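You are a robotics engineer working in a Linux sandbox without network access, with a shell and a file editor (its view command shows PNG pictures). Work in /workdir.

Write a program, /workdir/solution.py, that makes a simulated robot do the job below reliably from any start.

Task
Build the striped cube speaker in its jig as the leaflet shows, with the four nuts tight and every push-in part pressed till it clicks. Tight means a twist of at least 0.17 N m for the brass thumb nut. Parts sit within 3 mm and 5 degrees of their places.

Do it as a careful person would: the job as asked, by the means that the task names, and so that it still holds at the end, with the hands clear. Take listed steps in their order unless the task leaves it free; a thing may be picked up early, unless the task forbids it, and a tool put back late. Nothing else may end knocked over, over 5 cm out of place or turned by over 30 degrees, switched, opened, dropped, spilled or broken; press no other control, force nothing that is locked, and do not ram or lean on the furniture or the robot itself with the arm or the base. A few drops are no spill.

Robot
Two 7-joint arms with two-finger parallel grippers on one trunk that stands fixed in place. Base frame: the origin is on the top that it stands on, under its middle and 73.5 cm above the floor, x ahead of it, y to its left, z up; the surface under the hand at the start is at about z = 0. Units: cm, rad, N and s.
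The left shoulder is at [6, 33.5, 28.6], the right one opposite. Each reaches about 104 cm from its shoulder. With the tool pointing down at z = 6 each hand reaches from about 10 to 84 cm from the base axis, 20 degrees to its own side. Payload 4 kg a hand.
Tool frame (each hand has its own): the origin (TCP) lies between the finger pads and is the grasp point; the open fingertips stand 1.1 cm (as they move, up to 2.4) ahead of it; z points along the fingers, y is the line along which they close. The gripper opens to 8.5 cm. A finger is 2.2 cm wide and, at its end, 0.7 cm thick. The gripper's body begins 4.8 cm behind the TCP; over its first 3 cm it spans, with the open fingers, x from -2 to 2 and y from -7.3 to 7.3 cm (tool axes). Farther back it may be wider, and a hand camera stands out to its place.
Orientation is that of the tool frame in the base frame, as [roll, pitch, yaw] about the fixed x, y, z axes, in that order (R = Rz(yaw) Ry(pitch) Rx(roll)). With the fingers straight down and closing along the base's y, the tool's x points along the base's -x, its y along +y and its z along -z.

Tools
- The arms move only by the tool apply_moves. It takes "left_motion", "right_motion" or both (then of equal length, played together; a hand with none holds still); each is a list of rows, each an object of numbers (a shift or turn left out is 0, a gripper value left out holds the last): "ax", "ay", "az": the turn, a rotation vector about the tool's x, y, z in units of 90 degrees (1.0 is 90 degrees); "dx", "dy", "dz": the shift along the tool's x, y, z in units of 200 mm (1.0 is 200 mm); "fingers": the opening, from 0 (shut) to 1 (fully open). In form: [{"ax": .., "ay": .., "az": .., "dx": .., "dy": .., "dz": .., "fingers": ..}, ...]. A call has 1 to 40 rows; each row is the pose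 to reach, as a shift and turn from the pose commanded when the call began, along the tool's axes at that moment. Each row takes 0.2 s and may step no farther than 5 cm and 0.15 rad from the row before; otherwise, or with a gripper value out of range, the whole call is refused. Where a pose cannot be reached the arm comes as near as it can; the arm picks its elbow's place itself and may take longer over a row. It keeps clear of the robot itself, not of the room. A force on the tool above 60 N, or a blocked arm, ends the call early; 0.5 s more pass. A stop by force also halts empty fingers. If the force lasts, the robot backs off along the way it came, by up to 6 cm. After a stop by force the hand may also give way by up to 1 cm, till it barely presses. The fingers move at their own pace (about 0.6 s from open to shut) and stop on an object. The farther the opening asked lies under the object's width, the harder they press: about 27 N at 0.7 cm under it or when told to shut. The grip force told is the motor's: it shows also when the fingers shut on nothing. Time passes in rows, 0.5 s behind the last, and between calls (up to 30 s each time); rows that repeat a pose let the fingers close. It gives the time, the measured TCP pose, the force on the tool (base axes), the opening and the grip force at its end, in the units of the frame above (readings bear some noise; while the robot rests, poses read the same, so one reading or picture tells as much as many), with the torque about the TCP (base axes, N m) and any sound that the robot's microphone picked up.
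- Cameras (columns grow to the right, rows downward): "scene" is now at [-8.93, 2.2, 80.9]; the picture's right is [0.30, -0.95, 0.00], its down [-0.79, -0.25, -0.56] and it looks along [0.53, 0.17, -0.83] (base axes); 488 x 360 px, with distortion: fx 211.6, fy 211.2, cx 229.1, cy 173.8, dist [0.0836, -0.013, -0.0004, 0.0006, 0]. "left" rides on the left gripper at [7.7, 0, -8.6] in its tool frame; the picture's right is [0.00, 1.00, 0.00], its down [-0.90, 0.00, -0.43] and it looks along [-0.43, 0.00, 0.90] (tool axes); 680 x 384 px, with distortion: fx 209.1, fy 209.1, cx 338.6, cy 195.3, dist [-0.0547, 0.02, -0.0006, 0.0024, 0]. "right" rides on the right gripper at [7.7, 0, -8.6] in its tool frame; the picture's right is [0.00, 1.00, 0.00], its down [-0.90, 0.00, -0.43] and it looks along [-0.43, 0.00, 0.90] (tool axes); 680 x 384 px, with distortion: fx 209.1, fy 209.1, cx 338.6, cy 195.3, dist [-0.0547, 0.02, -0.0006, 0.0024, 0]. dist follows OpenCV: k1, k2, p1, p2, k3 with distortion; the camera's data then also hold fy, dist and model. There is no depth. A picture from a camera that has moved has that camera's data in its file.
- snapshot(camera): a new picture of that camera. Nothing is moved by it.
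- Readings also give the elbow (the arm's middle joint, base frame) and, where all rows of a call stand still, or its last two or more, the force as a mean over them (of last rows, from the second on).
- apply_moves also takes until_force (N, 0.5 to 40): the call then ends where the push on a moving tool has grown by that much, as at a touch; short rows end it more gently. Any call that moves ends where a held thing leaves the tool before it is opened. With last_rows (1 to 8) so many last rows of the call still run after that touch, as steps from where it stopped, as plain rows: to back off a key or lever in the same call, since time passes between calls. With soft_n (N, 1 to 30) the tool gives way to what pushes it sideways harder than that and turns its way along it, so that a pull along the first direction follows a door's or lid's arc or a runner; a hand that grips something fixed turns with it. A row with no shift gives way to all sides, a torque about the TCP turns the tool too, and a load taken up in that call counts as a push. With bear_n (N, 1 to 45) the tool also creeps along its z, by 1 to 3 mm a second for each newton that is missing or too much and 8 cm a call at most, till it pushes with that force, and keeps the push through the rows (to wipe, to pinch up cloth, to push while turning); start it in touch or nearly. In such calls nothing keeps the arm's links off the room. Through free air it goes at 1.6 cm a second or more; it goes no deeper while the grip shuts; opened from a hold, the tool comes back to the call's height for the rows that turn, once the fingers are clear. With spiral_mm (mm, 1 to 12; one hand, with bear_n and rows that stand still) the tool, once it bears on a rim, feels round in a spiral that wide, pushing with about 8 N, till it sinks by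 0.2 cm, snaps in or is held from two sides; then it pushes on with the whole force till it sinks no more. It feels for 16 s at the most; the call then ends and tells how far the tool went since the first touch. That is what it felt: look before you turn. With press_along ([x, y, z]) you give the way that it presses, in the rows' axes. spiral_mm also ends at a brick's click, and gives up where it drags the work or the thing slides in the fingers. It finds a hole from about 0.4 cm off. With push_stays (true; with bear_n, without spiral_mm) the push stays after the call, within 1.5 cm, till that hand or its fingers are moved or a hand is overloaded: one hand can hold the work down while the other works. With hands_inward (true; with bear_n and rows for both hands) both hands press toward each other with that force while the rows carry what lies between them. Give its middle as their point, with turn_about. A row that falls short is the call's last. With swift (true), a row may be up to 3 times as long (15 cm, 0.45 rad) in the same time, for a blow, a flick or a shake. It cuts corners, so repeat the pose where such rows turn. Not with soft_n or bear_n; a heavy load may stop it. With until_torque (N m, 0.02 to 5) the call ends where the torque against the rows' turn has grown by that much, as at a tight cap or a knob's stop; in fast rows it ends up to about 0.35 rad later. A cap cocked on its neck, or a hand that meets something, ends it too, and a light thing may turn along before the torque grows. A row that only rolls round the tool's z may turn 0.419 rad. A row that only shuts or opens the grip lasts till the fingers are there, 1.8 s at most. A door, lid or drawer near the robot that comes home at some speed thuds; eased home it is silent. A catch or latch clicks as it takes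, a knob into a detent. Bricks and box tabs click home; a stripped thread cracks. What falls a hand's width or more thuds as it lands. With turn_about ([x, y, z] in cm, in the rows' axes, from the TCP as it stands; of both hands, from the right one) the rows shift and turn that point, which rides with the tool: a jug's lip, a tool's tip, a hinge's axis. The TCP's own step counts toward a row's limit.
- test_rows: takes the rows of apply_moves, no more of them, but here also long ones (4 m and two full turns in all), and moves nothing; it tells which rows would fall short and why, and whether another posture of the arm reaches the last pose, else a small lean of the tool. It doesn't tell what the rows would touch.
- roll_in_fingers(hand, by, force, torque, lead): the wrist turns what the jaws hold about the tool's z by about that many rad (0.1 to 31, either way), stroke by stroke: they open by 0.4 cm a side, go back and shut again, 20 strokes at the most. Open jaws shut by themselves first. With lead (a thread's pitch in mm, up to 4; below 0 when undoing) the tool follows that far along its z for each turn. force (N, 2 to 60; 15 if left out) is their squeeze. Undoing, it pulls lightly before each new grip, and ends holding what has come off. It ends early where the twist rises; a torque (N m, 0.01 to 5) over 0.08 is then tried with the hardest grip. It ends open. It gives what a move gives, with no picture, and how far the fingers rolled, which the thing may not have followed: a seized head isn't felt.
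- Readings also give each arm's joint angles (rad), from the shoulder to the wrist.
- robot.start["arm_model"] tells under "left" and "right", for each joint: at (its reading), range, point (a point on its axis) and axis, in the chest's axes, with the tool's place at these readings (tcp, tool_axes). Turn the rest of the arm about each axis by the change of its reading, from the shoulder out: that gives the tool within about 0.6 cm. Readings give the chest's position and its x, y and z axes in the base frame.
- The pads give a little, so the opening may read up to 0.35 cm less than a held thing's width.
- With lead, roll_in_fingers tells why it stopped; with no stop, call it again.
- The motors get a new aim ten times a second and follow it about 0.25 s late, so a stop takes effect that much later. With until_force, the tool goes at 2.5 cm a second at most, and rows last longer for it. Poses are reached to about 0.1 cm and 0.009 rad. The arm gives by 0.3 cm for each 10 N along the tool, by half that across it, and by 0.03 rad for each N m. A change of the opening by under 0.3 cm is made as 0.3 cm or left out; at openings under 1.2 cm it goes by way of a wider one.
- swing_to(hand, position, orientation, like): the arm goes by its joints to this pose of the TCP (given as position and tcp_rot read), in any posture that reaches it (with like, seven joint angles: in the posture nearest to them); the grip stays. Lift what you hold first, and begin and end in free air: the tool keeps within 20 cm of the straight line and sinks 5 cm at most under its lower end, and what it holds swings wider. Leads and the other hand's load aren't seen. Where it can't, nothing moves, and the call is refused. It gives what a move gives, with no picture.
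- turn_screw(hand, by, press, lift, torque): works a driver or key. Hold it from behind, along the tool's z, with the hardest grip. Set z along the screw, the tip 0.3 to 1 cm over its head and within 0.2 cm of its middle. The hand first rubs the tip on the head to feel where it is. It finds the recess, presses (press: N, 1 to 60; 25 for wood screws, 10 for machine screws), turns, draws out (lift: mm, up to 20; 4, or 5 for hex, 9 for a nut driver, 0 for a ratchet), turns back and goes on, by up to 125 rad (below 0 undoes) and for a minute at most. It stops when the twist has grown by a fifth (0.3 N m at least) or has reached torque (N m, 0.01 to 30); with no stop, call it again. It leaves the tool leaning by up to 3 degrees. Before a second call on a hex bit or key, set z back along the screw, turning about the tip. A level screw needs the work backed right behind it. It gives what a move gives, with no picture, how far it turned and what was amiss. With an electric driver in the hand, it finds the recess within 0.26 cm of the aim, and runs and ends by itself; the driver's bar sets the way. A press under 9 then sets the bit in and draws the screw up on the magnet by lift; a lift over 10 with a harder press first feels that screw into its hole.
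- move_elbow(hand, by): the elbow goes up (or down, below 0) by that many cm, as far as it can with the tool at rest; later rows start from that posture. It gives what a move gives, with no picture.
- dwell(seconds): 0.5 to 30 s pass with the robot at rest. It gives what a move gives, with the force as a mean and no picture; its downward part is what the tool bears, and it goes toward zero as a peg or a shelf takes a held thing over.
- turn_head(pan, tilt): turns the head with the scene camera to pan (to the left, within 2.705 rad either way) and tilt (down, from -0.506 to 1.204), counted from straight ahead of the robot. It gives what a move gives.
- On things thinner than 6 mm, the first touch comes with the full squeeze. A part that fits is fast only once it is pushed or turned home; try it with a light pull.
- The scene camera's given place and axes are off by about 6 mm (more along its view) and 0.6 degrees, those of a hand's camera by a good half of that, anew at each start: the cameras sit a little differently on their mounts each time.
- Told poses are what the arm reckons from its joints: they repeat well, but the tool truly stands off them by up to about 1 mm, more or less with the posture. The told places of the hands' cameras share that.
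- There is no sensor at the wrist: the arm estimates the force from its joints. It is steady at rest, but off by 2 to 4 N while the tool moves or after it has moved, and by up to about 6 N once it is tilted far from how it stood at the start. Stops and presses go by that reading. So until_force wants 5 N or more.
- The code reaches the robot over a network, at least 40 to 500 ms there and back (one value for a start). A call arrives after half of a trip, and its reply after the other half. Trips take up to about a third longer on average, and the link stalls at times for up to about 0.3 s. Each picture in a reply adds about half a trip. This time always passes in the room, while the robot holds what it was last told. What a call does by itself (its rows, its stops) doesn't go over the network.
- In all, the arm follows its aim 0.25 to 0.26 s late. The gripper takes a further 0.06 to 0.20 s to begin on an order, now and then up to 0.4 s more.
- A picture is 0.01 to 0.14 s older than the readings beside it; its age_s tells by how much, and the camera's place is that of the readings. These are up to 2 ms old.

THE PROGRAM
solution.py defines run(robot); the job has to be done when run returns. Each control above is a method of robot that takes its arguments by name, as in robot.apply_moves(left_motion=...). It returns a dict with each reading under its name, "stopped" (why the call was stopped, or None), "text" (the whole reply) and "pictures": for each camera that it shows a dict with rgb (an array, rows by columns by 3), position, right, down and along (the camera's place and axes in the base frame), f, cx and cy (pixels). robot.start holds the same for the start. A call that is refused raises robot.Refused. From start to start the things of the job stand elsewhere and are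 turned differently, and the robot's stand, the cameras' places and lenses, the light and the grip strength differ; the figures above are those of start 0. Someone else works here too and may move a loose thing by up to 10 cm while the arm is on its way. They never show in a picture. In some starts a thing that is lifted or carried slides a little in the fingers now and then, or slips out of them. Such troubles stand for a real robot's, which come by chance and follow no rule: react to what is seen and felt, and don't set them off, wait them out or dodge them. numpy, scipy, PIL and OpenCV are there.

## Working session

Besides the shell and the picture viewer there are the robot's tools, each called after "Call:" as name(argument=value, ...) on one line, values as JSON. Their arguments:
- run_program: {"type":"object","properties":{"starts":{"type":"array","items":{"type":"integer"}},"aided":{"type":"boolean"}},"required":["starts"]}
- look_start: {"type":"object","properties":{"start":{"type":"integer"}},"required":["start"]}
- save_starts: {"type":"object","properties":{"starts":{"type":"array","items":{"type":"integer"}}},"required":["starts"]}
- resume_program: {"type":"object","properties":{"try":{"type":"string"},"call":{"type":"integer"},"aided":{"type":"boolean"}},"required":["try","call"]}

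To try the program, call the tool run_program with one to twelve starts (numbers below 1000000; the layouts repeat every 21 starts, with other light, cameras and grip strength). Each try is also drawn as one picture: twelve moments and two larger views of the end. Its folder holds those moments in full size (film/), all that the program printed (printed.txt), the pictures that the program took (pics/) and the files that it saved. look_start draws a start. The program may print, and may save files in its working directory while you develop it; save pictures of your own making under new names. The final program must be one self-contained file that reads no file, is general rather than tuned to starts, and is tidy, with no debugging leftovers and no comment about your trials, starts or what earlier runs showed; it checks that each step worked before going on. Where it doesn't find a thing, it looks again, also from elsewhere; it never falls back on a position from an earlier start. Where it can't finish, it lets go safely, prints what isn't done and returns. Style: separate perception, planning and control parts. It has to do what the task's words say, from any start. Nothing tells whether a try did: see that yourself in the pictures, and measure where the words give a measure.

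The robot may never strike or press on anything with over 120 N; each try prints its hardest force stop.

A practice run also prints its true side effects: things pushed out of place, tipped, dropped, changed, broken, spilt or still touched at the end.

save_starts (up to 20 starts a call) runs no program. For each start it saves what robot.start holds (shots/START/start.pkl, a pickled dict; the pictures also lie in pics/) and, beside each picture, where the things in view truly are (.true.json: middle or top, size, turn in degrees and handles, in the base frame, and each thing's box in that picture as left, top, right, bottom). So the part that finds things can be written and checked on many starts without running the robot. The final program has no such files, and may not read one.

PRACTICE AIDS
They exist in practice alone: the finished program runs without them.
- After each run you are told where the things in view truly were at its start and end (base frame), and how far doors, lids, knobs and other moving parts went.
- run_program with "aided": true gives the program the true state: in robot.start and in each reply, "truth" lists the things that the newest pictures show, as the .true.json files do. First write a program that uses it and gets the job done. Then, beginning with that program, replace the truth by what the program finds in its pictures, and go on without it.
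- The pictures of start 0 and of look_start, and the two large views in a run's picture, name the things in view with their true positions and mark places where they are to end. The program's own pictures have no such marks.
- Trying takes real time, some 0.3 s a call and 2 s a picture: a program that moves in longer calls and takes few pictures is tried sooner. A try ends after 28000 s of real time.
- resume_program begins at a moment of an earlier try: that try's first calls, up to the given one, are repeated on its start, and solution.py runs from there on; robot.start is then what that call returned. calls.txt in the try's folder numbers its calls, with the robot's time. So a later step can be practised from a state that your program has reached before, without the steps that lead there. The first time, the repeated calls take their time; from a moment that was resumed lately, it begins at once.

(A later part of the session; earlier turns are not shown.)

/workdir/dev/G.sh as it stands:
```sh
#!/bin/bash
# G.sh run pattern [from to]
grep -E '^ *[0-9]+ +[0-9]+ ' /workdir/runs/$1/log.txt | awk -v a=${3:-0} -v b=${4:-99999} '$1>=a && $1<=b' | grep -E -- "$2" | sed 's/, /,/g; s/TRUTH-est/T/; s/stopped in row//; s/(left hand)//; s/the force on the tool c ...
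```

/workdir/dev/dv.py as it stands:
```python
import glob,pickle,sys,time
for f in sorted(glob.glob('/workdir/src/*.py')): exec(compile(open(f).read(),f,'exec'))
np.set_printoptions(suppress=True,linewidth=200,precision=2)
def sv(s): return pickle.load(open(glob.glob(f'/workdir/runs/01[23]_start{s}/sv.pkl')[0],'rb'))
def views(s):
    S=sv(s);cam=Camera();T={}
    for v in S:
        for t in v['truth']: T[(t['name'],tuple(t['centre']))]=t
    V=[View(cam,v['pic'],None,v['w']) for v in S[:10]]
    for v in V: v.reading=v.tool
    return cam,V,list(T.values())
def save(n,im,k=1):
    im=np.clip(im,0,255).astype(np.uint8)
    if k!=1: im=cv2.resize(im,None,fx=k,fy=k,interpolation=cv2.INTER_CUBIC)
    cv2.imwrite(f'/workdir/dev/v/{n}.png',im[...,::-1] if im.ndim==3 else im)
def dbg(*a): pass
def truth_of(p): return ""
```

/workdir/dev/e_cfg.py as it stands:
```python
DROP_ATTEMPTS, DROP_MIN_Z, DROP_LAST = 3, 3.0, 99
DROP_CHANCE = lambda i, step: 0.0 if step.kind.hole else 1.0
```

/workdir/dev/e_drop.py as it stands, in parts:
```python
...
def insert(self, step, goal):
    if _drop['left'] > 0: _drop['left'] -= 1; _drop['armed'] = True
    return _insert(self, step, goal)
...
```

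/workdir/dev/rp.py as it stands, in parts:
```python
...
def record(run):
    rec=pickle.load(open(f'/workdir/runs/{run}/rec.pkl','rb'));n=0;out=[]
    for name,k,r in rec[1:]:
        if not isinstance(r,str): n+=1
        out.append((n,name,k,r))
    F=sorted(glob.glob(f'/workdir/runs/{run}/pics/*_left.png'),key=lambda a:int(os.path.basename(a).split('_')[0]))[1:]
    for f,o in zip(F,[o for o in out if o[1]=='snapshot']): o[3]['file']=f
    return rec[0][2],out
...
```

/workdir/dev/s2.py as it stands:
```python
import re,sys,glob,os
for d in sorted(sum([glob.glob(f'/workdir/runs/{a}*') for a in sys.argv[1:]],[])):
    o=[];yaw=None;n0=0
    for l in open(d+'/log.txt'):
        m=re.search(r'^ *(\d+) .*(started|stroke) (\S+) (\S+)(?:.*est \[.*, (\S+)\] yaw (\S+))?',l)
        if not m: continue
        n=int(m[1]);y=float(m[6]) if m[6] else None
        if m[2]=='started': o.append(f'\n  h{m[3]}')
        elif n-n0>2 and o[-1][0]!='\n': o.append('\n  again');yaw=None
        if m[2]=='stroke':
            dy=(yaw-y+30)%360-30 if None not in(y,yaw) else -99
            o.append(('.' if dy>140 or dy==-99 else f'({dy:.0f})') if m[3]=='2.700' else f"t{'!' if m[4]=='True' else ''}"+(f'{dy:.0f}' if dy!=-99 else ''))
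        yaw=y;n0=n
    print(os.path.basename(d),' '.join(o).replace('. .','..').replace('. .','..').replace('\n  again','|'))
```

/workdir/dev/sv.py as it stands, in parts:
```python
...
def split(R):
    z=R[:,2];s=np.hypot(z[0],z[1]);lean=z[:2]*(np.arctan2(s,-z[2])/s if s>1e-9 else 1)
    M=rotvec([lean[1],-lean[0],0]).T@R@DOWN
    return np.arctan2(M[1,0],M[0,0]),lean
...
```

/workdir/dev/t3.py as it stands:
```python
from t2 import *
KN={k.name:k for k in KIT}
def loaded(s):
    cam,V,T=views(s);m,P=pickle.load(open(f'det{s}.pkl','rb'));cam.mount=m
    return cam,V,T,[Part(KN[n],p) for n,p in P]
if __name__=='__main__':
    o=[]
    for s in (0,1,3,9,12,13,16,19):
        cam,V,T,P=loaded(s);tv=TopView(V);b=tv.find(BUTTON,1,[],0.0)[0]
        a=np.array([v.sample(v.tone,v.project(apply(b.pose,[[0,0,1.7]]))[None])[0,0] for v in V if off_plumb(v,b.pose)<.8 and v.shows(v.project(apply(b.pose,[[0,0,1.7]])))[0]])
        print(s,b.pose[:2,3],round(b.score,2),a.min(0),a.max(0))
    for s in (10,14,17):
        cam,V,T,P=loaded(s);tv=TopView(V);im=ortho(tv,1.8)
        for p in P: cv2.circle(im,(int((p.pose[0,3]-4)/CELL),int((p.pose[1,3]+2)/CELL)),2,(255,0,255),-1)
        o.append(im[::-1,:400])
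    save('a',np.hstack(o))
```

Call:
run_program(starts=[0,3,10,13], aided=true)

```text
start 0: the program ran to its end; ended at 837 s after 453 calls; force stops 0; side effects: none; picture: runs/018_start0/film.png
truly, at the start (base frame, cm): felt damper middle [26.2, 24.1, 2.0], turned -178.0 degrees; birch ring middle [95.4, 29.0, 1.0], turned 178.0 degrees; walnut ring middle [72.5, 30.3, 1.0], turned 172.0 degrees; birch ring middle [77.6, 8.9, 1.0], turned 178.0 degrees; walnut ring middle [95.5, 9.7, 1.0], turned 166.0 degrees; birch driver board middle [37.6, 12.0, 0.8], turned 170.0 degrees; white cone driver middle [61.0, 30.5, 1.8], turned 176.0 degrees; walnut front plate middle [17.6, 13.5, 1.0], turned -171.0 degrees; battery pack middle [45.1, 23.8, 1.1], turned -175.0 degrees; amplifier module middle [38.3, 24.5, 1.1], turned 168.0 degrees; port tube middle [31.0, 23.0, 2.4], turned 175.0 degrees; brass thumb nut middle [45.4, 33.5, 0.7], turned 152.0 degrees; brass thumb nut middle [40.3, 33.7, 0.7], turned -179.0 degrees; brass thumb nut middle [34.0, 33.1, 0.7], turned -164.0 degrees; brass thumb nut middle [30.6, 28.3, 0.7], turned -175.0 degrees; copper dome tweeter middle [20.0, 35.3, 0.9], turned -158.0 degrees
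truly, at the end (base frame, cm): felt damper middle [48.1, 23.9, 1.4], turned 163.0 degrees; birch ring middle [95.4, 29.0, 1.0], turned 178.0 degrees; walnut ring middle [72.5, 30.3, 1.0], turned 172.0 degrees; birch ring middle [77.7, 8.7, 1.0], turned 178.0 degrees; walnut ring middle [95.5, 9.7, 1.0], turned 166.0 degrees; birch driver board middle [37.6, 12.0, 0.8], turned 170.0 degrees; white cone driver middle [61.0, 30.5, 1.8], turned 176.0 degrees; walnut front plate middle [17.6, 13.5, 1.0], turned -171.0 degrees; battery pack middle [58.8, 11.7, 2.5], turned -149.0 degrees; amplifier module middle [55.6, 15.1, 2.7], turned 171.0 degrees; port tube middle [45.3, 18.2, 0.9], turned -152.0 degrees; brass thumb nut middle [45.4, 33.5, 0.7], turned 152.0 degrees; brass thumb nut middle [40.3, 33.7, 0.7], turned -179.0 degrees; brass thumb nut middle [34.0, 33.1, 0.7], turned -164.0 degrees; brass thumb nut middle [30.6, 28.3, 0.7], turned -175.0 degrees; copper dome tweeter middle [20.0, 35.3, 0.9], turned -158.0 degrees
failed ['amplifier', 'battery', 'felt damper', 'port tube', 'birch ring']

start 3: the program ran to its end; ended at 1454 s after 691 calls; force stops 0; side effects: none; picture: runs/018_start3/film.png
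truly, at the start (base frame, cm): felt damper middle [28.4, 26.8, 2.0], turned -180.0 degrees; birch ring middle [96.6, 26.7, 1.0], turned -164.0 degrees; walnut ring middle [80.5, 30.1, 1.0], turned 170.0 degrees; birch ring middle [79.8, 14.8, 1.0], turned 177.0 degrees; walnut ring middle [100.8, 10.6, 1.0], turned 176.0 degrees; birch driver board middle [43.8, 12.2, 0.8], turned 178.0 degrees; white cone driver middle [68.0, 28.1, 1.8], turned -176.0 degrees; walnut front plate middle [28.3, 10.0, 1.0], turned -161.0 degrees; battery pack middle [47.5, 24.8, 1.1], turned 178.0 degrees; amplifier module middle [42.8, 22.6, 1.1], turned -180.0 degrees; port tube middle [39.1, 26.1, 2.4], turned 167.0 degrees; brass thumb nut middle [48.7, 30.8, 0.7], turned -174.0 degrees; brass thumb nut middle [46.5, 36.4, 0.7], turned 175.0 degrees; brass thumb nut middle [41.0, 34.5, 0.7], turned -156.0 degrees; brass thumb nut middle [35.2, 32.7, 0.7], turned -149.0 degrees; copper dome tweeter middle [24.2, 25.4, 0.9], turned -168.0 degrees
truly, at the end (base frame, cm): felt damper middle [45.7, 23.1, 1.4], turned 43.0 degrees; birch ring middle [61.9, 11.9, 6.3], turned -180.0 degrees; walnut ring middle [61.9, 11.9, 4.4], turned -180.0 degrees; birch ring middle [61.9, 12.0, 2.5], turned -180.0 degrees; walnut ring middle [61.9, 11.9, 8.2], turned -180.0 degrees; birch driver board middle [61.9, 12.0, 10.0], turned -180.0 degrees; white cone driver middle [61.9, 11.9, 9.8], turned -170.0 degrees; walnut front plate middle [61.9, 12.0, 11.8], turned 180.0 degrees; brass thumb nut middle [66.5, 16.6, 12.7], turned 112.0 degrees; brass thumb nut middle [57.4, 7.4, 12.7], turned -134.0 degrees; brass thumb nut middle [64.3, 20.0, 1.2], turned -98.0 degrees; brass thumb nut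 middle [67.7, 6.3, 13.2], turned 142.0 degrees; copper dome tweeter middle [24.2, 25.4, 0.9], turned -168.0 degrees; aluminium knob middle [20.0, 20.5, 0.8], turned -151.0 degrees; aluminium knob middle [26.2, 32.1, 0.8], turned -161.0 degrees; power button middle [66.6, 31.4, 0.8], turned -55.0 degrees
^^^^^^^^^^^^^^^^^^^^^^^^^^
  File "solution.py", line 736, in discover
    for part in recognise(top_view, kind, self.missing(kind)):
                ~~~~~~~~~^^^^^^^^^^^^^^^^^^^^^^^^^^^^^^^^^^^^
  File "solution.py", line 660, in recognise
    found = [part for rank, part in enumerate(found) if rank < count or part.score > 0.4 * found[count - 1].score]
                                                                                           ~~~~~^^^^^^^^^^^
IndexError: list index out of range

start 10: the program ran to its end; ended at 278 s after 138 calls; force stops 0; side effects: none; picture: runs/018_start10/film.png
truly, at the start (base frame, cm): felt damper middle [22.8, 26.8, 2.0], turned -162.0 degrees; birch ring middle [94.6, 27.5, 1.0], turned 175.0 degrees; walnut ring middle [76.4, 28.0, 1.0], turned 164.0 degrees; birch ring middle [75.1, 10.4, 1.0], turned 171.0 degrees; walnut ring middle [91.8, 12.0, 1.0], turned 178.0 degrees; birch driver board middle [39.2, 9.7, 0.8], turned 177.0 degrees; white cone driver middle [61.3, 26.6, 1.8], turned 165.0 degrees; walnut front plate middle [22.8, 8.5, 1.0], turned -174.0 degrees; battery pack middle [42.7, 22.8, 1.1], turned 148.0 degrees; amplifier module middle [36.8, 23.7, 1.1], turned -176.0 degrees; port tube middle [29.5, 27.9, 2.4], turned -168.0 degrees; brass thumb nut middle [56.4, 34.3, 0.7], turned -168.0 degrees; brass thumb nut middle [43.1, 32.6, 0.7], turned 158.0 degrees; brass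 thumb nut middle [32.5, 19.3, 0.7], turned 177.0 degrees; brass thumb nut middle [34.6, 30.5, 0.7], turned -151.0 degrees; copper dome tweeter middle [29.6, 33.7, 0.9], turned 167.0 degrees
truly, at the end (base frame, cm): 
^^^^^^^^^^^^^^^^^^^^^^^^^^
  File "solution.py", line 736, in discover
    for part in recognise(top_view, kind, self.missing(kind)):
                ~~~~~~~~~^^^^^^^^^^^^^^^^^^^^^^^^^^^^^^^^^^^^
  File "solution.py", line 660, in recognise
    found = [part for rank, part in enumerate(found) if rank < count or part.score > 0.4 * found[count - 1].score]
                                                                                           ~~~~~^^^^^^^^^^^
IndexError: list index out of range

start 13: the program ran to its end; ended at 716 s after 381 calls; force stops 0; side effects: none; picture: runs/018_start13/film.png
truly, at the start (base frame, cm): felt damper middle [32.2, 20.8, 2.0], turned 180.0 degrees; birch ring middle [98.0, 27.2, 1.0], turned -175.0 degrees; walnut ring middle [83.3, 27.0, 1.0], turned 173.0 degrees; birch ring middle [79.0, 11.8, 1.0], turned 180.0 degrees; walnut ring middle [93.6, 11.1, 1.0], turned 179.0 degrees; birch driver board middle [43.2, 10.5, 0.8], turned 167.0 degrees; white cone driver middle [67.2, 25.6, 1.8], turned -169.0 degrees; walnut front plate middle [27.5, 11.2, 1.0], turned 175.0 degrees; battery pack middle [51.4, 21.9, 1.1], turned -167.0 degrees; amplifier module middle [42.3, 24.7, 1.1], turned -159.0 degrees; port tube middle [37.9, 26.1, 2.4], turned 180.0 degrees; brass thumb nut middle [48.9, 30.0, 0.7], turned 169.0 degrees; brass thumb nut middle [45.2, 36.0, 0.7], turned 160.0 degrees; brass thumb nut middle [38.3, 32.2, 0.7], turned -165.0 degrees; brass thumb nut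 middle [32.0, 33.8, 0.7], turned 175.0 degrees; copper dome tweeter middle [37.6, 36.4, 0.9], turned -175.0 degrees
truly, at the end (base frame, cm): felt damper middle [62.1, 14.3, 3.6], turned 150.0 degrees; birch ring middle [98.0, 27.2, 1.0], turned -175.0 degrees; walnut ring middle [83.3, 27.0, 1.0], turned 173.0 degrees; birch ring middle [79.0, 11.5, 1.0], turned 179.0 degrees; walnut ring middle [93.6, 11.1, 1.0], turned 179.0 degrees; birch driver board middle [43.2, 10.5, 0.8], turned 167.0 degrees; white cone driver middle [67.2, 25.6, 1.8], turned -169.0 degrees; walnut front plate middle [27.5, 11.2, 1.0], turned 175.0 degrees; battery pack middle [64.7, 11.9, 2.1], turned 0.0 degrees; amplifier module middle [59.5, 11.9, 2.1], turned -180.0 degrees; port tube middle [62.2, 7.4, 2.5], turned -177.0 degrees; brass thumb nut middle [48.9, 30.0, 0.7], turned 169.0 degrees; brass thumb nut middle [45.2, 36.0, 0.7], turned 160.0 degrees; brass thumb nut middle [38.3, 32.2, 0.7], turned -165.0 degrees; brass thumb nut middle [32.0, 33.8, 0.7], turned 175.0 degrees; copper dome tweeter middle [37.6, 36.4, 0.9], turned -175.0 degrees
failed ['port tube', 'birch ring']
```

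```bash
cd /workdir; for s in 0 3 10 13; do echo == $s; W=210 dev/G.sh 018_start$s 'DROP|LANDED|FAILED'; done; python dev/s2.py 018_start3
```

```text
== 0
 41 106 DROP amplifier row 13 21 at [54.44,12.04,10.17] v [0.0,0.0,-17.76] jig [57.04,12.04,-0.0] [([55.7,14.9,2.7],'tilt',0)]
 48 120 LANDED amplifier [54.44,12.04,10.17] [([55.7,14.9,2.7],'tilt',0)]
 57 142 FAILED amplifier no way to grip it was found
 69 157 DROP battery row 11 21 at [59.66,12.04,14.4] v [0.0,0.0,-6.24] jig [57.06,12.04,-0.0] [([58.7,11.8,2.5],'tilt',90)]
 75 170 LANDED battery [59.66,12.04,14.4] [([58.7,11.8,2.5],'tilt',90)]
 117 256 FAILED battery it isn't seen in its place
 142 292 DROP felt damper row 9 24 at [46.77,20.81,13.25] v [0.0,0.0,6.24] jig [57.1,12.0,-0.01] [([48.1,23.9,1.4],'tilt',90)]
 148 302 LANDED felt damper [46.77,20.81,13.25] [([48.1,23.9,1.4],'tilt',90)]
 187 385 FAILED felt damper no way to grip it was found
 198 400 DROP port tube row 6 21 at [46.66,15.13,4.06] v [4.52,-2.39,0.0] jig [57.1,12.0,-0.01] [([45.3,18.2,0.9],'tilt',90)]
 204 411 LANDED port tube [46.66,15.13,4.06] [([45.3,18.2,0.9],'tilt',90)]
 260 537 FAILED port tube it wasn't found
 446 822 FAILED birch ring it caught on the rods
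== 3
 41 103 DROP amplifier row 12 21 at [59.27,12.1,13.15] v [0.0,0.0,-14.88] jig [61.87,12.1,0.0] [([67.3,12.6,2.7],'tilt',0)]
 47 116 LANDED amplifier [59.27,12.1,13.15] [([67.3,12.6,2.7],'tilt',0)]
 56 137 FAILED amplifier no way to grip it was found
 68 153 DROP battery row 17 22 at [64.51,12.09,2.4] v [0.0,0.0,0.0] jig [61.91,12.09,0.0] [([64.2,12.0,2.3],'tilt',60)]
 75 167 LANDED battery [64.51,12.09,2.4] [([64.4,12.0,2.2],'tilt',66)]
 115 249 FAILED battery it didn't click
 139 280 DROP felt damper row 4 24 at [44.63,20.75,4.01] v [17.17,-6.2,0.0] jig [61.83,12.06,0.0] [([41.1,20.3,2.1],'tilt',64)]
 146 293 LANDED felt damper [44.63,20.75,4.01] [([41.1,20.3,2.1],'tilt',64)]
 202 414 FAILED felt damper it wasn't found
 214 432 DROP port tube row 6 25 at [52.97,17.43,4.02] v [0.0,0.0,8.11] jig [61.83,12.06,0.0] [([51.1,19.0,2.4],'tilt',0)]
 221 444 LANDED port tube [52.97,17.43,4.02] [([51.1,19.0,2.4],'tilt',0)]
 371 697 DROP cone driver row 2 16 at [67.89,28.1,9.99] v [0.0,0.0,16.27] jig [61.84,11.92,9.21] [([66.5,27.5,1.8],'tilt',0)]
 377 707 LANDED cone driver [67.89,28.1,9.99] [([66.5,27.5,1.8],'tilt',0)]
 425 780 DROP thumb nut row 19 26 at [56.76,17.5,15.21] v [2.53,-4.86,0.0] jig [61.86,11.92,10.81] [([64.3,20.3,1.2],'tilt',90),([48.7,30.8,0.7],'tilt',0)]
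 432 794 LANDED thumb nut [56.76,17.5,15.21] [([64.3,20.3,1.2],'tilt',90),([48.7,30.8,0.7],'tilt',0)]
 439 809 FAILED thumb nut no way to grip it was found
 476 880 DROP thumb nut row 5 26 at [54.9,27.03,4.04] v [8.92,-6.46,0.0] jig [61.85,11.93,10.81] [([52.8,28.2,0.7],'tilt',0),([64.3,20.3,1.2],'tilt',90)]
 483 895 LANDED thumb nut [54.9,27.03,4.04] [([52.8,28.2,0.7],'tilt',0),([64.3,20.3,1.2],'tilt',90)]
 551 1110 DROP thumb nut row 15 27 at [54.86,21.43,15.21] v [4.04,-13.97,0.0] jig [61.81,12.06,10.81] [([54.2,23.0,0.7],'tilt',0),([64.3,20.3,1.2],'tilt',90)]
 557 1122 LANDED thumb nut [54.86,21.43,15.21] [([54.2,23.0,0.7],'tilt',0),([64.3,20.3,1.2],'tilt',90)]
 624 1329 DROP thumb nut row 21 26 at [66.41,7.45,13.71] v [0.0,-0.0,0.0] jig [61.83,12.07,10.81] [([65.7,8.3,12.9],'tilt',22),([57.4,7.4,12.7],'tilt',0)]
 631 1343 LANDED thumb nut [66.41,7.45,13.71] [([65.7,8.3,12.9],'tilt',22),([57.4,7.4,12.7],'tilt',0)]
 657 1400 FAILED thumb nut something lies in the way of the fingers
 669 1415 DROP button row 13 20 at [61.79,17.73,15.1] v [0.3,-5.42,0.0] jig [61.83,12.05,10.8] []
 675 1425 LANDED button [61.79,17.73,15.1] []
== 10
 41 103 DROP amplifier row 10 22 at [50.47,15.15,14.4] v [13.93,-10.97,0.0] jig [57.01,12.0,0.0] [([42.1,19.1,1.1],'tilt',180)]
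 47 116 LANDED amplifier [50.47,15.15,14.4] [([42.1,19.1,1.1],'tilt',180)]
 56 137 FAILED amplifier no way to grip it was found
 68 153 DROP battery row 15 22 at [59.62,11.99,6.63] v [0.0,0.0,-14.88] jig [57.02,11.98,0.01] [([65.6,13.4,0.9],'tilt',90)]
 75 167 LANDED battery [59.62,11.99,6.63] [([65.6,13.4,0.9],'tilt',90)]
 93 201 FAILED battery a move ended 0.7 cm short; out of reach
 128 258 DROP felt damper row 16 23 at [57.01,14.25,9.25] v [0.0,0.0,-18.05] jig [57.02,11.95,0.0] [([22.8,26.8,2.0],'tilt',0)]
 134 268 LANDED felt damper [57.01,14.25,9.25] [([22.8,26.8,2.0],'tilt',0)]
== 13
 40 103 DROP amplifier row 0 22 at [42.32,24.58,4.01] v [6.4,-3.6,0.0] jig [61.97,11.89,-0.0] [([42.2,24.7,1.1],'tilt',0)]
 47 118 LANDED amplifier [42.32,24.58,4.01] [([42.2,24.7,1.1],'tilt',0)]
 85 175 DROP battery row 5 20 at [53.3,20.46,14.4] v [6.13,-4.0,0.0] jig [62.02,11.88,-0.0] [([48.3,18.9,1.1],'tilt',0)]
 91 188 LANDED battery [53.3,20.46,14.4] [([48.3,18.9,1.1],'tilt',0)]
 122 240 DROP felt damper row 20 24 at [62.0,14.21,4.0] v [0.0,0.0,0.0] jig [62.0,11.91,-0.0] [([62.0,14.4,3.6],'tilt',0)]
 128 250 LANDED felt damper [62.0,14.21,4.0] [([62.0,14.4,3.6],'tilt',0)]
 144 279 DROP port tube row 19 23 at [61.97,9.31,2.4] v [0.0,0.0,0.0] jig [61.97,11.91,-0.0] [([61.7,7.6,2.5],'tilt',90)]
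 150 289 LANDED port tube [61.97,9.31,2.4] [([61.7,7.6,2.5],'tilt',90)]
 210 426 FAILED port tube it wasn't found
 374 700 FAILED birch ring it caught on the rods
018_start3 
  h0.481 ............. t!39 . t!9 
  h0.454 ........ | .... (16) t!-8 (8) t!-5 | .
```

```bash
cd /workdir && for d in runs/01[5-8]*; do grep -H "left the tool" $d/log.txt | cut -c1-60 | while read l; do n=$(echo "$l" | sed 's/.*log.txt: *//' | awk '{print $1}'); k=$(awk -v n=$n '$1<=n' $d/log.txt | grep -E " take " | tail -1 | cut -c12-40); echo "$(basename $d) $n $k"; done; done; grep -h "left the tool" runs/017_start23/log.txt | cut -c1-400 | head -3; python - <<'E'
import sys;sys.path.insert(0,'/workdir/dev')
import rp
s,rec=rp.record('017_start23')
for n,name,k,r in rec:
    if isinstance(r,dict) and 'left the tool' in (r['stopped'] or ''): print(r['text'][:900]);break
E
```

```text
015_start1 80  take felt damper off [-0.11,
015_start1 80  take felt damper off [-0.11,
015_start1 81  take felt damper off [-0.11,
015_start1 81  take felt damper off [-0.11,
015_start1 102  take felt damper off [-0.07,
016_start10 701  take grille off [0.17, 0.07,
016_start12 292  take thumb nut off [0.07, 0.
016_start13 663  take grille off [0.08, 0.1, 
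016_start5 76  take felt damper off [0.0, -
017_start23 223  take walnut ring off [0.01, 
017_start23 223  take walnut ring off [0.01, 
017_start23 237  take walnut ring off [0.1, 0
017_start23 237  take walnut ring off [0.1, 0
017_start27 488  take thumb nut off [-0.02, 0
017_start27 488  take thumb nut off [-0.02, 0
017_start38 126  take birch ring off [-0.06, 
017_start38 126  take birch ring off [-0.06, 
017_start38 168  take birch ring off [0.06, 0
017_start38 168  take birch ring off [0.06, 0
 223    449    # apply left_mo=18 [70.69, 18.15, 18.31] w 0.000 F [0.6, -0.3, 0.6] T -0.240 q [0.41, 0.92, 0.5, 0.86, -0.41, 1.35, -1.59] thud stopped in row 10 (left hand): the held thing left the tool; the commanded pose is now the measured one
 223    449 SETBACK walnut ring a move ended 20.4 cm short; stopped in row 10 (left hand): the held thing left the tool; the commanded pose is now the measured one
 237    477    # apply left_mo=16 [51.32, 11.82, 17.6] w 0.000 F [0.9, -1.6, 1.3] T -0.060 q [0.75, 0.6, 0.51, 1.54, -0.31, 1.08, -1.74]  stopped in row 15 (left hand): the held thing left the tool; the commanded pose is now the measured one
time: 449.3
left_position: [70.69, 18.15, 18.31]
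left_tcp_rot: [3.062, 0.01, 1.562]
left_contact_force: [0.6, -0.3, 0.6]
left_torque: [0.02, 0.27, -0.24]
left_opening: 0.0
left_grasp_force: 30.7
left_joint angles: [0.41, 0.922, 0.504, 0.864, -0.408, 1.351, -1.592]
left_elbow: [37.2, 20.11, 53.79]
right_position: [35.0, -35.0, 42.01]
right_tcp_rot: [-3.139, 0.0, -1.571]
right_contact_force: [1.0, 0.2, -1.5]
right_torque: [0.16, 0.03, -0.02]
right_opening: 8.53
right_grasp_force: 0.1
right_joint angles: [-0.031, -0.058, 0.038, 1.553, 0.003, 1.644, -1.501]
right_elbow: [3.59, -33.53, 70.6]
left joints allow a turn about the tool's z of: [5.061, -1.571]
chest position: [0.0, -0.0, 28.57]
chest axes: [[1.0, 0.0, 0.0], [0.0, 1.0, 0.0], [0.0, 0.0, 1.0]]
head pan, tilt: [0.36, 1.007]
heard: thud
stopped in row 10 (left hand): the held thing left the tool; the commanded pose is now the measured o
```

View /workdir/runs/018_start3/film.png

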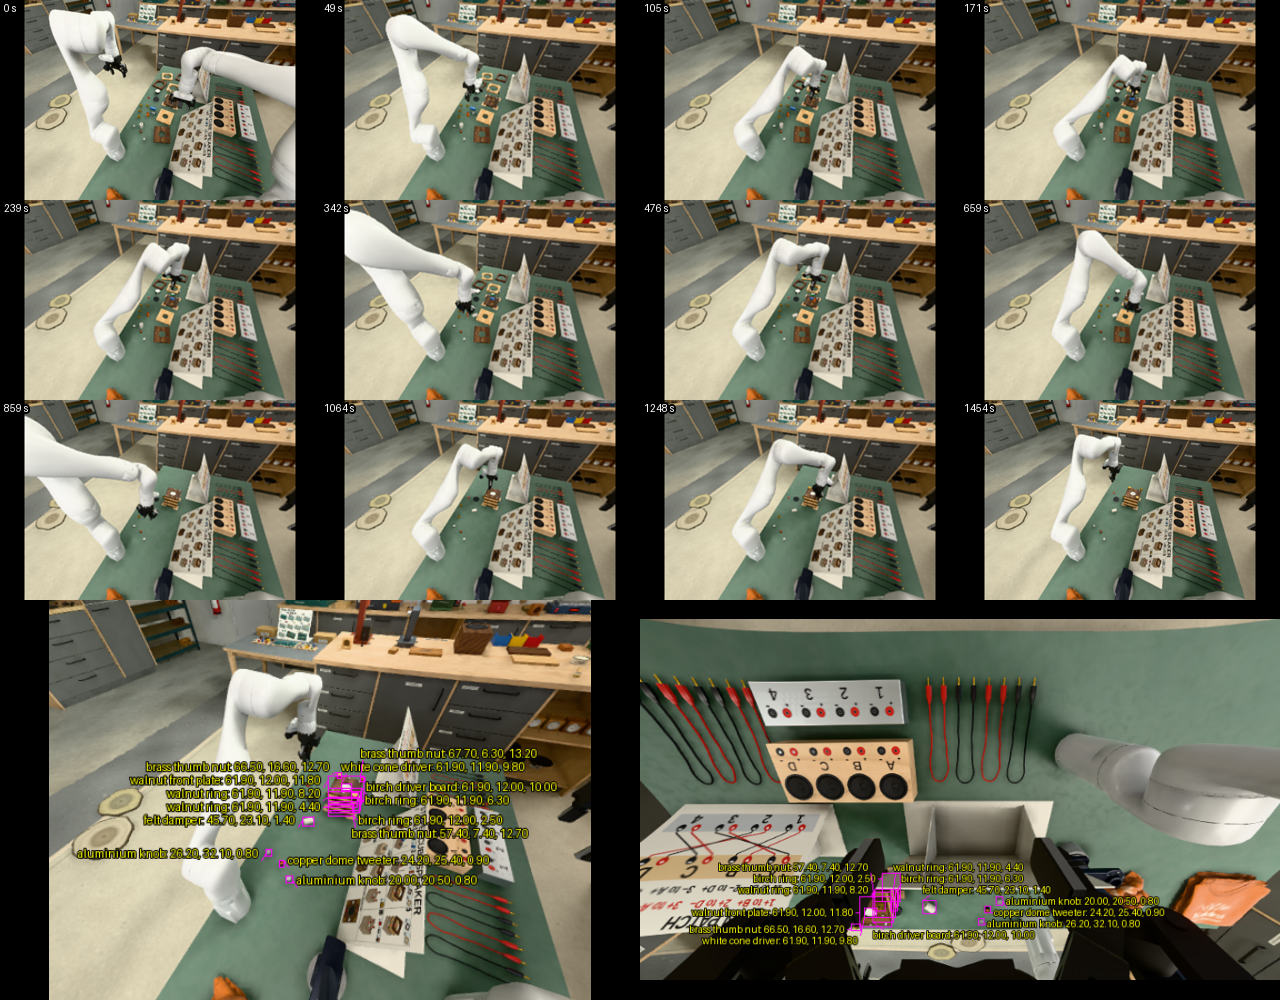

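```bash
cd /workdir && cat dev/t5.py && python - <<'E'
import sys;sys.path.insert(0,'/workdir/dev')
import rp
s,rec=rp.record('018_start0')
r=[x for x in rec if x[0]==204][0][3]
for t in r['truth']:
    if t['tilt']>5: print(t)
print([x[0] for x in rec if x[1]=='snapshot'])
E
```

```text
from r2 import *
import sys
def crops(run,ns,c=(340,200),h=(130,90),k=3):
    s,rec=rp.record(run);o=[]
    for n in ns:
        r=[x for x in rec if x[0]==n][0][3];im=cv2.imread(r['file'])[...,::-1]
        o.append(cv2.resize(im[max(0,c[1]-h[1]):c[1]+h[1],c[0]-h[0]:c[0]+h[0]],None,fx=k,fy=k,interpolation=cv2.INTER_CUBIC))
    return np.hstack(o)
if __name__=='__main__':
    save('a',crops(sys.argv[1],list(map(int,sys.argv[2:])),h=(90,100),k=2.4 if len(sys.argv)>4 else 3).astype(float))
{'name': 'felt damper', 'centre': [48.1, 23.9, 1.4], 'size': [2.7, 2.7, 4.0], 'yaw': 163.0, 'tilt': 90, 'foot_top_z': [0.0, 2.7]}
{'name': 'battery pack', 'centre': [58.9, 11.7, 2.5], 'size': [1.8, 5.0, 2.2], 'yaw': -149.0, 'tilt': 90, 'foot_top_z': [1.6, 3.4]}
{'name': 'port tube', 'centre': [45.3, 18.2, 0.9], 'size': [2.0, 2.0, 4.8], 'yaw': -152.0, 'tilt': 90, 'foot_top_z': [-0.4, 2.2]}
[5, 7, 9, 11, 13, 16, 20, 22, 24, 26, 28, 31, 35, 40, 41, 46, 48, 50, 52, 55, 57, 59, 63, 68, 69, 73, 75, 87, 89, 91, 93, 97, 99, 111, 113, 115, 117, 121, 125, 132, 136, 141, 142, 146, 148, 150, 152, 154, 156, 158, 161, 165, 167, 169, 171, 173, 176, 180, 184, 186, 189, 193, 197, 198, 202, 204, 206, 208, 210, 212, 214, 217, 221, 223, 225, 227, 229, 232, 234, 237, 239, 241, 243, 245, 248, 252, 254, 256, 258, 260, 263, 267, 270, 272, 276, 278, 280, 285, 287, 289, 293, 295, 297, 302, 304, 308, 310, 313, 315, 317, 321, 323, 331, 335, 338, 342, 344, 348, 350, 352, 356, 358, 362, 364, 368, 370, 373, 375, 379, 381, 383, 391, 395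, 398, 400, 402, 407, 409, 411, 415, 417, 419, 423, 427, 429, 431, 435, 437, 440, 442, 445]
```

```bash
cd /workdir && cat dev/r2.py; cat > dev/t6.py <<'E'
"""crops round a world point: t6.py run:x,y,z:call,call ... -> dev/v/a.png"""
import sys,cv2,numpy as np,rp
def crop(run,rec,n,p,cm=5.0,size=240):
    r=[x for x in rec if x[0]==n][0][3];c=r['pictures']['left'];im=cv2.imread(r['file'])
    R=np.array([c['right'],c['down'],c['along']]);l=R@(np.array(p)-c['position'])
    K=np.array([[c['f'],0,c['cx']],[0,c['fy'],c['cy']],[0,0,1.]])
    uv=cv2.projectPoints(l[None],np.zeros(3),np.zeros(3),K,np.array(c['dist']))[0].ravel()
    h=cm*c['f']/l[2];k=size/(2*h)
    return cv2.warpAffine(im,np.array([[k,0,size/2-k*uv[0]],[0,k,size/2-k*uv[1]]]),(size,size),flags=cv2.INTER_CUBIC)
if __name__=='__main__':
    o=[];R={}
    for a in sys.argv[1:]:
        run,p,ns,*cm=a.split(':');rec=R.setdefault(run,rp.record(run)[1])
        o+=[crop(run,rec,int(n),[float(x) for x in p.split(',')],*map(float,cm)) for n in ns.split(',')]
    while len(o)%5: o.append(o[0]*0)
    cv2.imwrite('/workdir/dev/v/a.png',np.vstack([np.hstack(o[i:i+5]) for i in range(0,len(o),5)]))
E
cd dev && python t6.py 018_start0:48.1,23.9,1.4:146,148 018_start0:45.3,18.2,.9:202,204 018_start0:57.5,13,2.5:73,75 018_start10:42.1,19.1,1.1:45,47 018_start10:65.6,13.4,.9:73,75 018_start3:64.3,20.3,1.2:430,432:3 018_start3:65.7,8.3,12.9:629,631:3 018_start3:66.6,31.4,.8:675:3
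```

```text
from dv import *
import rp,t4
def view_at(run,n,cam):
    s,rec=rp.record(run);w=8.5
    for k,name,a,r in rec:
        if isinstance(r,dict) and 'left_opening' in r: w=r['left_opening']
        if k==n: return View(cam,rp.picture(run,n,r),w)
def over(v,parts,k=2,ext=None):
    im=cv2.resize(v.rgb,None,fx=k,fy=k,interpolation=cv2.INTER_CUBIC).clip(0,255).astype(np.uint8)
    for p in parts:
        for u in visible_edges(v,p.kind.edges,p.pose)[1]: cv2.circle(im,tuple(int(round(((a+.5)*k-.5)*16)) for a in u),14,(0,255,255),-1,cv2.LINE_AA,4)
    return im
KN={k.name:k for k in KIT}
if __name__=='__main__':
    m,b=rp.replay('014_start0',314);cam=Camera();cam.mount=b.scene.camera.mount
    pickle.dump((cam.mount,b.held.pose),open('x.pkl','wb'))
    v=view_at('014_start0',314,cam);p=Part(FRONT,b.held.pose)
    a=over(v,[p],3)[150:900,560:1500]
    c=cv2.resize(view_at('014_start0',118,cam).rgb[130:255,260:420],None,fx=6,fy=6,interpolation=cv2.INTER_CUBIC)
    save('a',np.hstack([a,c]).astype(float))
    for run,n,k,xy in(('014_start0',118,PORT,(31.05,23)),('014_start0',259,BOARD,(37.6,12))):
        v=view_at(run,n,cam);q=Part(k,flat_pose(*xy,0,-.17));settle_on_edges(q,[v],.7);fit_poses([q],[v]);print(q.pose[:2,3],agreement(k.edges,q.pose,[v]),colour_share(q,[v]))
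```

View /workdir/dev/v/a.png

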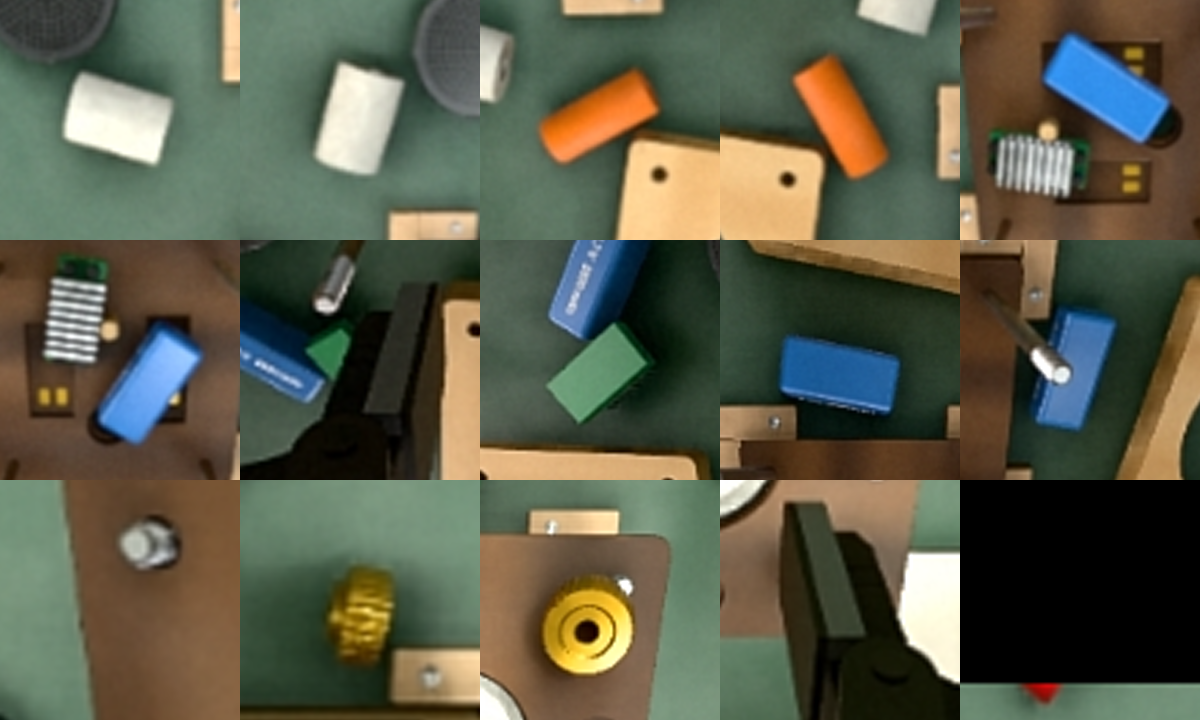

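```bash
cd /workdir
W=200 dev/G.sh 018_start0 'searched|SETBACK|gone|take|staging|transfer' 40 200 | cut -c1-150; cat dev/dv.py | head -30; cat dev/p2.py | head -60
```

```text
 41 106 SETBACK amplifier it slipped out of the fingers
 52 130 searched amplifier 0 [[36.1,-0.0,0.0]]
 52 130 SETBACK amplifier no way to grip it was found
 57 142 searched amplifier 0 [[36.4,0.1,-0.0]]
 57 142 SETBACK amplifier no way to grip it was found
 57 142 transfer battery [45.17,23.81] merit 0.931 drop 0.000 turn -0.002 at [0.0,0.0,3.49]
 63 150 take battery off [-0.06,-0.04,0.04] agree 0.737 0.000 w 1.800 T [-0.04,0.02,0.0] yaw -175.0 tilt 0
 69 157 SETBACK battery it slipped out of the fingers
 93 207 SETBACK battery it isn't seen in its place
 117 256 SETBACK battery it isn't seen in its place
 119 259 staging felt damper [26.24,24.1] -> [36.0,26.0,0.0] 2.873
 125 269 take felt damper off [0.03,0.06,0.02] agree 0.660 0.000 w 2.400 T [-0.02,-0.0,-0.0] yaw -178.0 tilt 0
 130 277 transfer felt damper [36.02,25.98] merit 1.537 drop 0.000 turn -0.524 at [0.0,0.0,4.64]
 136 285 take felt damper off [-0.11,0.03,-0.01] agree 0.717 0.000 w 2.360 T [-0.03,-0.01,-0.0] yaw -178.0 tilt 0
 142 292 SETBACK felt damper it slipped out of the fingers
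 174 361 searched felt damper 0 [[55.0,15.5,1.6]]
 174 361 transfer felt damper [55.04,15.46] merit 1.204 drop 0.000 turn 0.523 at [0.0,0.0,4.64]
 180 372 take felt damper off [-0.05,0.05,-0.05] agree 0.587 0.000 w 2.190 T [-7.44,9.07,-2.19] yaw 163.0 tilt 90
 181 373 SETBACK felt damper the fingers didn't close on it
 187 385 searched felt damper 0 [[49.2,2.5,0.0]]
 187 385 SETBACK felt damper no way to grip it was found
 187 385 transfer port tube [31.06,22.99] merit 1.537 drop 0.000 turn -0.524 at [0.0,0.0,5.48]
 193 395 take port tube off [-0.09,0.02,-0.07] agree 0.738 0.000 w 1.960 T [0.02,0.03,0.0] yaw 176.0 tilt 1
 198 400 SETBACK port tube it slipped out of the fingers
import glob,pickle,sys,time
for f in sorted(glob.glob('/workdir/src/*.py')): exec(compile(open(f).read(),f,'exec'))
np.set_printoptions(suppress=True,linewidth=200,precision=2)
def sv(s): return pickle.load(open(glob.glob(f'/workdir/runs/01[23]_start{s}/sv.pkl')[0],'rb'))
def views(s):
    S=sv(s);cam=Camera();T={}
    for v in S:
        for t in v['truth']: T[(t['name'],tuple(t['centre']))]=t
    V=[View(cam,v['pic'],None,v['w']) for v in S[:10]]
    for v in V: v.reading=v.tool
    return cam,V,list(T.values())
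def save(n,im,k=1):
    im=np.clip(im,0,255).astype(np.uint8)
    if k!=1: im=cv2.resize(im,None,fx=k,fy=k,interpolation=cv2.INTER_CUBIC)
    cv2.imwrite(f'/workdir/dev/v/{n}.png',im[...,::-1] if im.ndim==3 else im)
def dbg(*a): pass
def truth_of(p): return ""
"""planner under noise + mover: p2.py seed0 n"""
from t3 import *
def gap(a,b): return min(outline_distance(a.kind,apply(inverse(a.pose),b.top)).min(),outline_distance(b.kind,apply(inverse(b.pose),a.top)).min())
def trial(s,rng,verbose=False):
    m,P=pickle.load(open(f'det{s}.pkl','rb'));P=[Part(KN[n],shifted(p,(*rng.normal(0,.1,2),0))) for n,p in P];S=Scene();S.built=P[:1];S.loose=P[1:];o=[];bad=False
    when=rng.choice([0,0,0,*range(20)]);worst=0
    for i,st in enumerate(LEAFLET):
        for k in range(5):
            c=S.lying(st.kind)
            if not c: break
            p=min(c,key=lambda part: max(0, abs(gap_between(part.pose, pose_of(SHOULDER)) - 48) - 18))
            if i==when and k==0:
                for _ in range(200):
                    a=rng.uniform(0,2*PI);d=rng.uniform(3,10);q=Part(p.kind,shifted(p.pose,(d*np.cos(a),d*np.sin(a),0))@flat_pose(0,0,0,rng.uniform(-.4,.4)));t=q.top
                    if t[:,1].min()>3.5 and t[:,1].max()<38 and q.pose[0,3]<102 and gap_between(q.pose,pose_of(SHOULDER))>13 and all(gap(q,x)>1 for x in S.built+S.loose if x is not p): p.pose=q.pose;o.append(f'[moved {p.kind.name} {q.pose[:2,3].round(0)}]');break
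            seat=S.seat(st);t0=time.time();t=plan_transfer(p,seat,S.obstacles(p))
            if t:
                if t.merit<-.2: o.append(f'{p.kind.name[:5]} merit {t.merit:.1f}')
                break
            q,g=plan_clearing(S,p,seat);worst=max(worst,time.time()-t0)
            if not g or k==3: o.append(p.kind.name+' FAIL');bad=True;break
            if q is not p: o.append(f'clear {q.kind.name[:5]} for {p.kind.name[:5]}')
            q.pose=g.goal
        if not c: continue
        S.forget(p);p.pose=S.seat(st);S.add_built(p)
    if bad or len(o)>1 or worst>8: print(s,*o,f'{worst:.0f}s',flush=True)
    return bad
a,n=map(int,sys.argv[1:3]);print('fails',sum(trial(k%20,np.random.default_rng(k)) for k in range(a,a+n)),'of',n)
```

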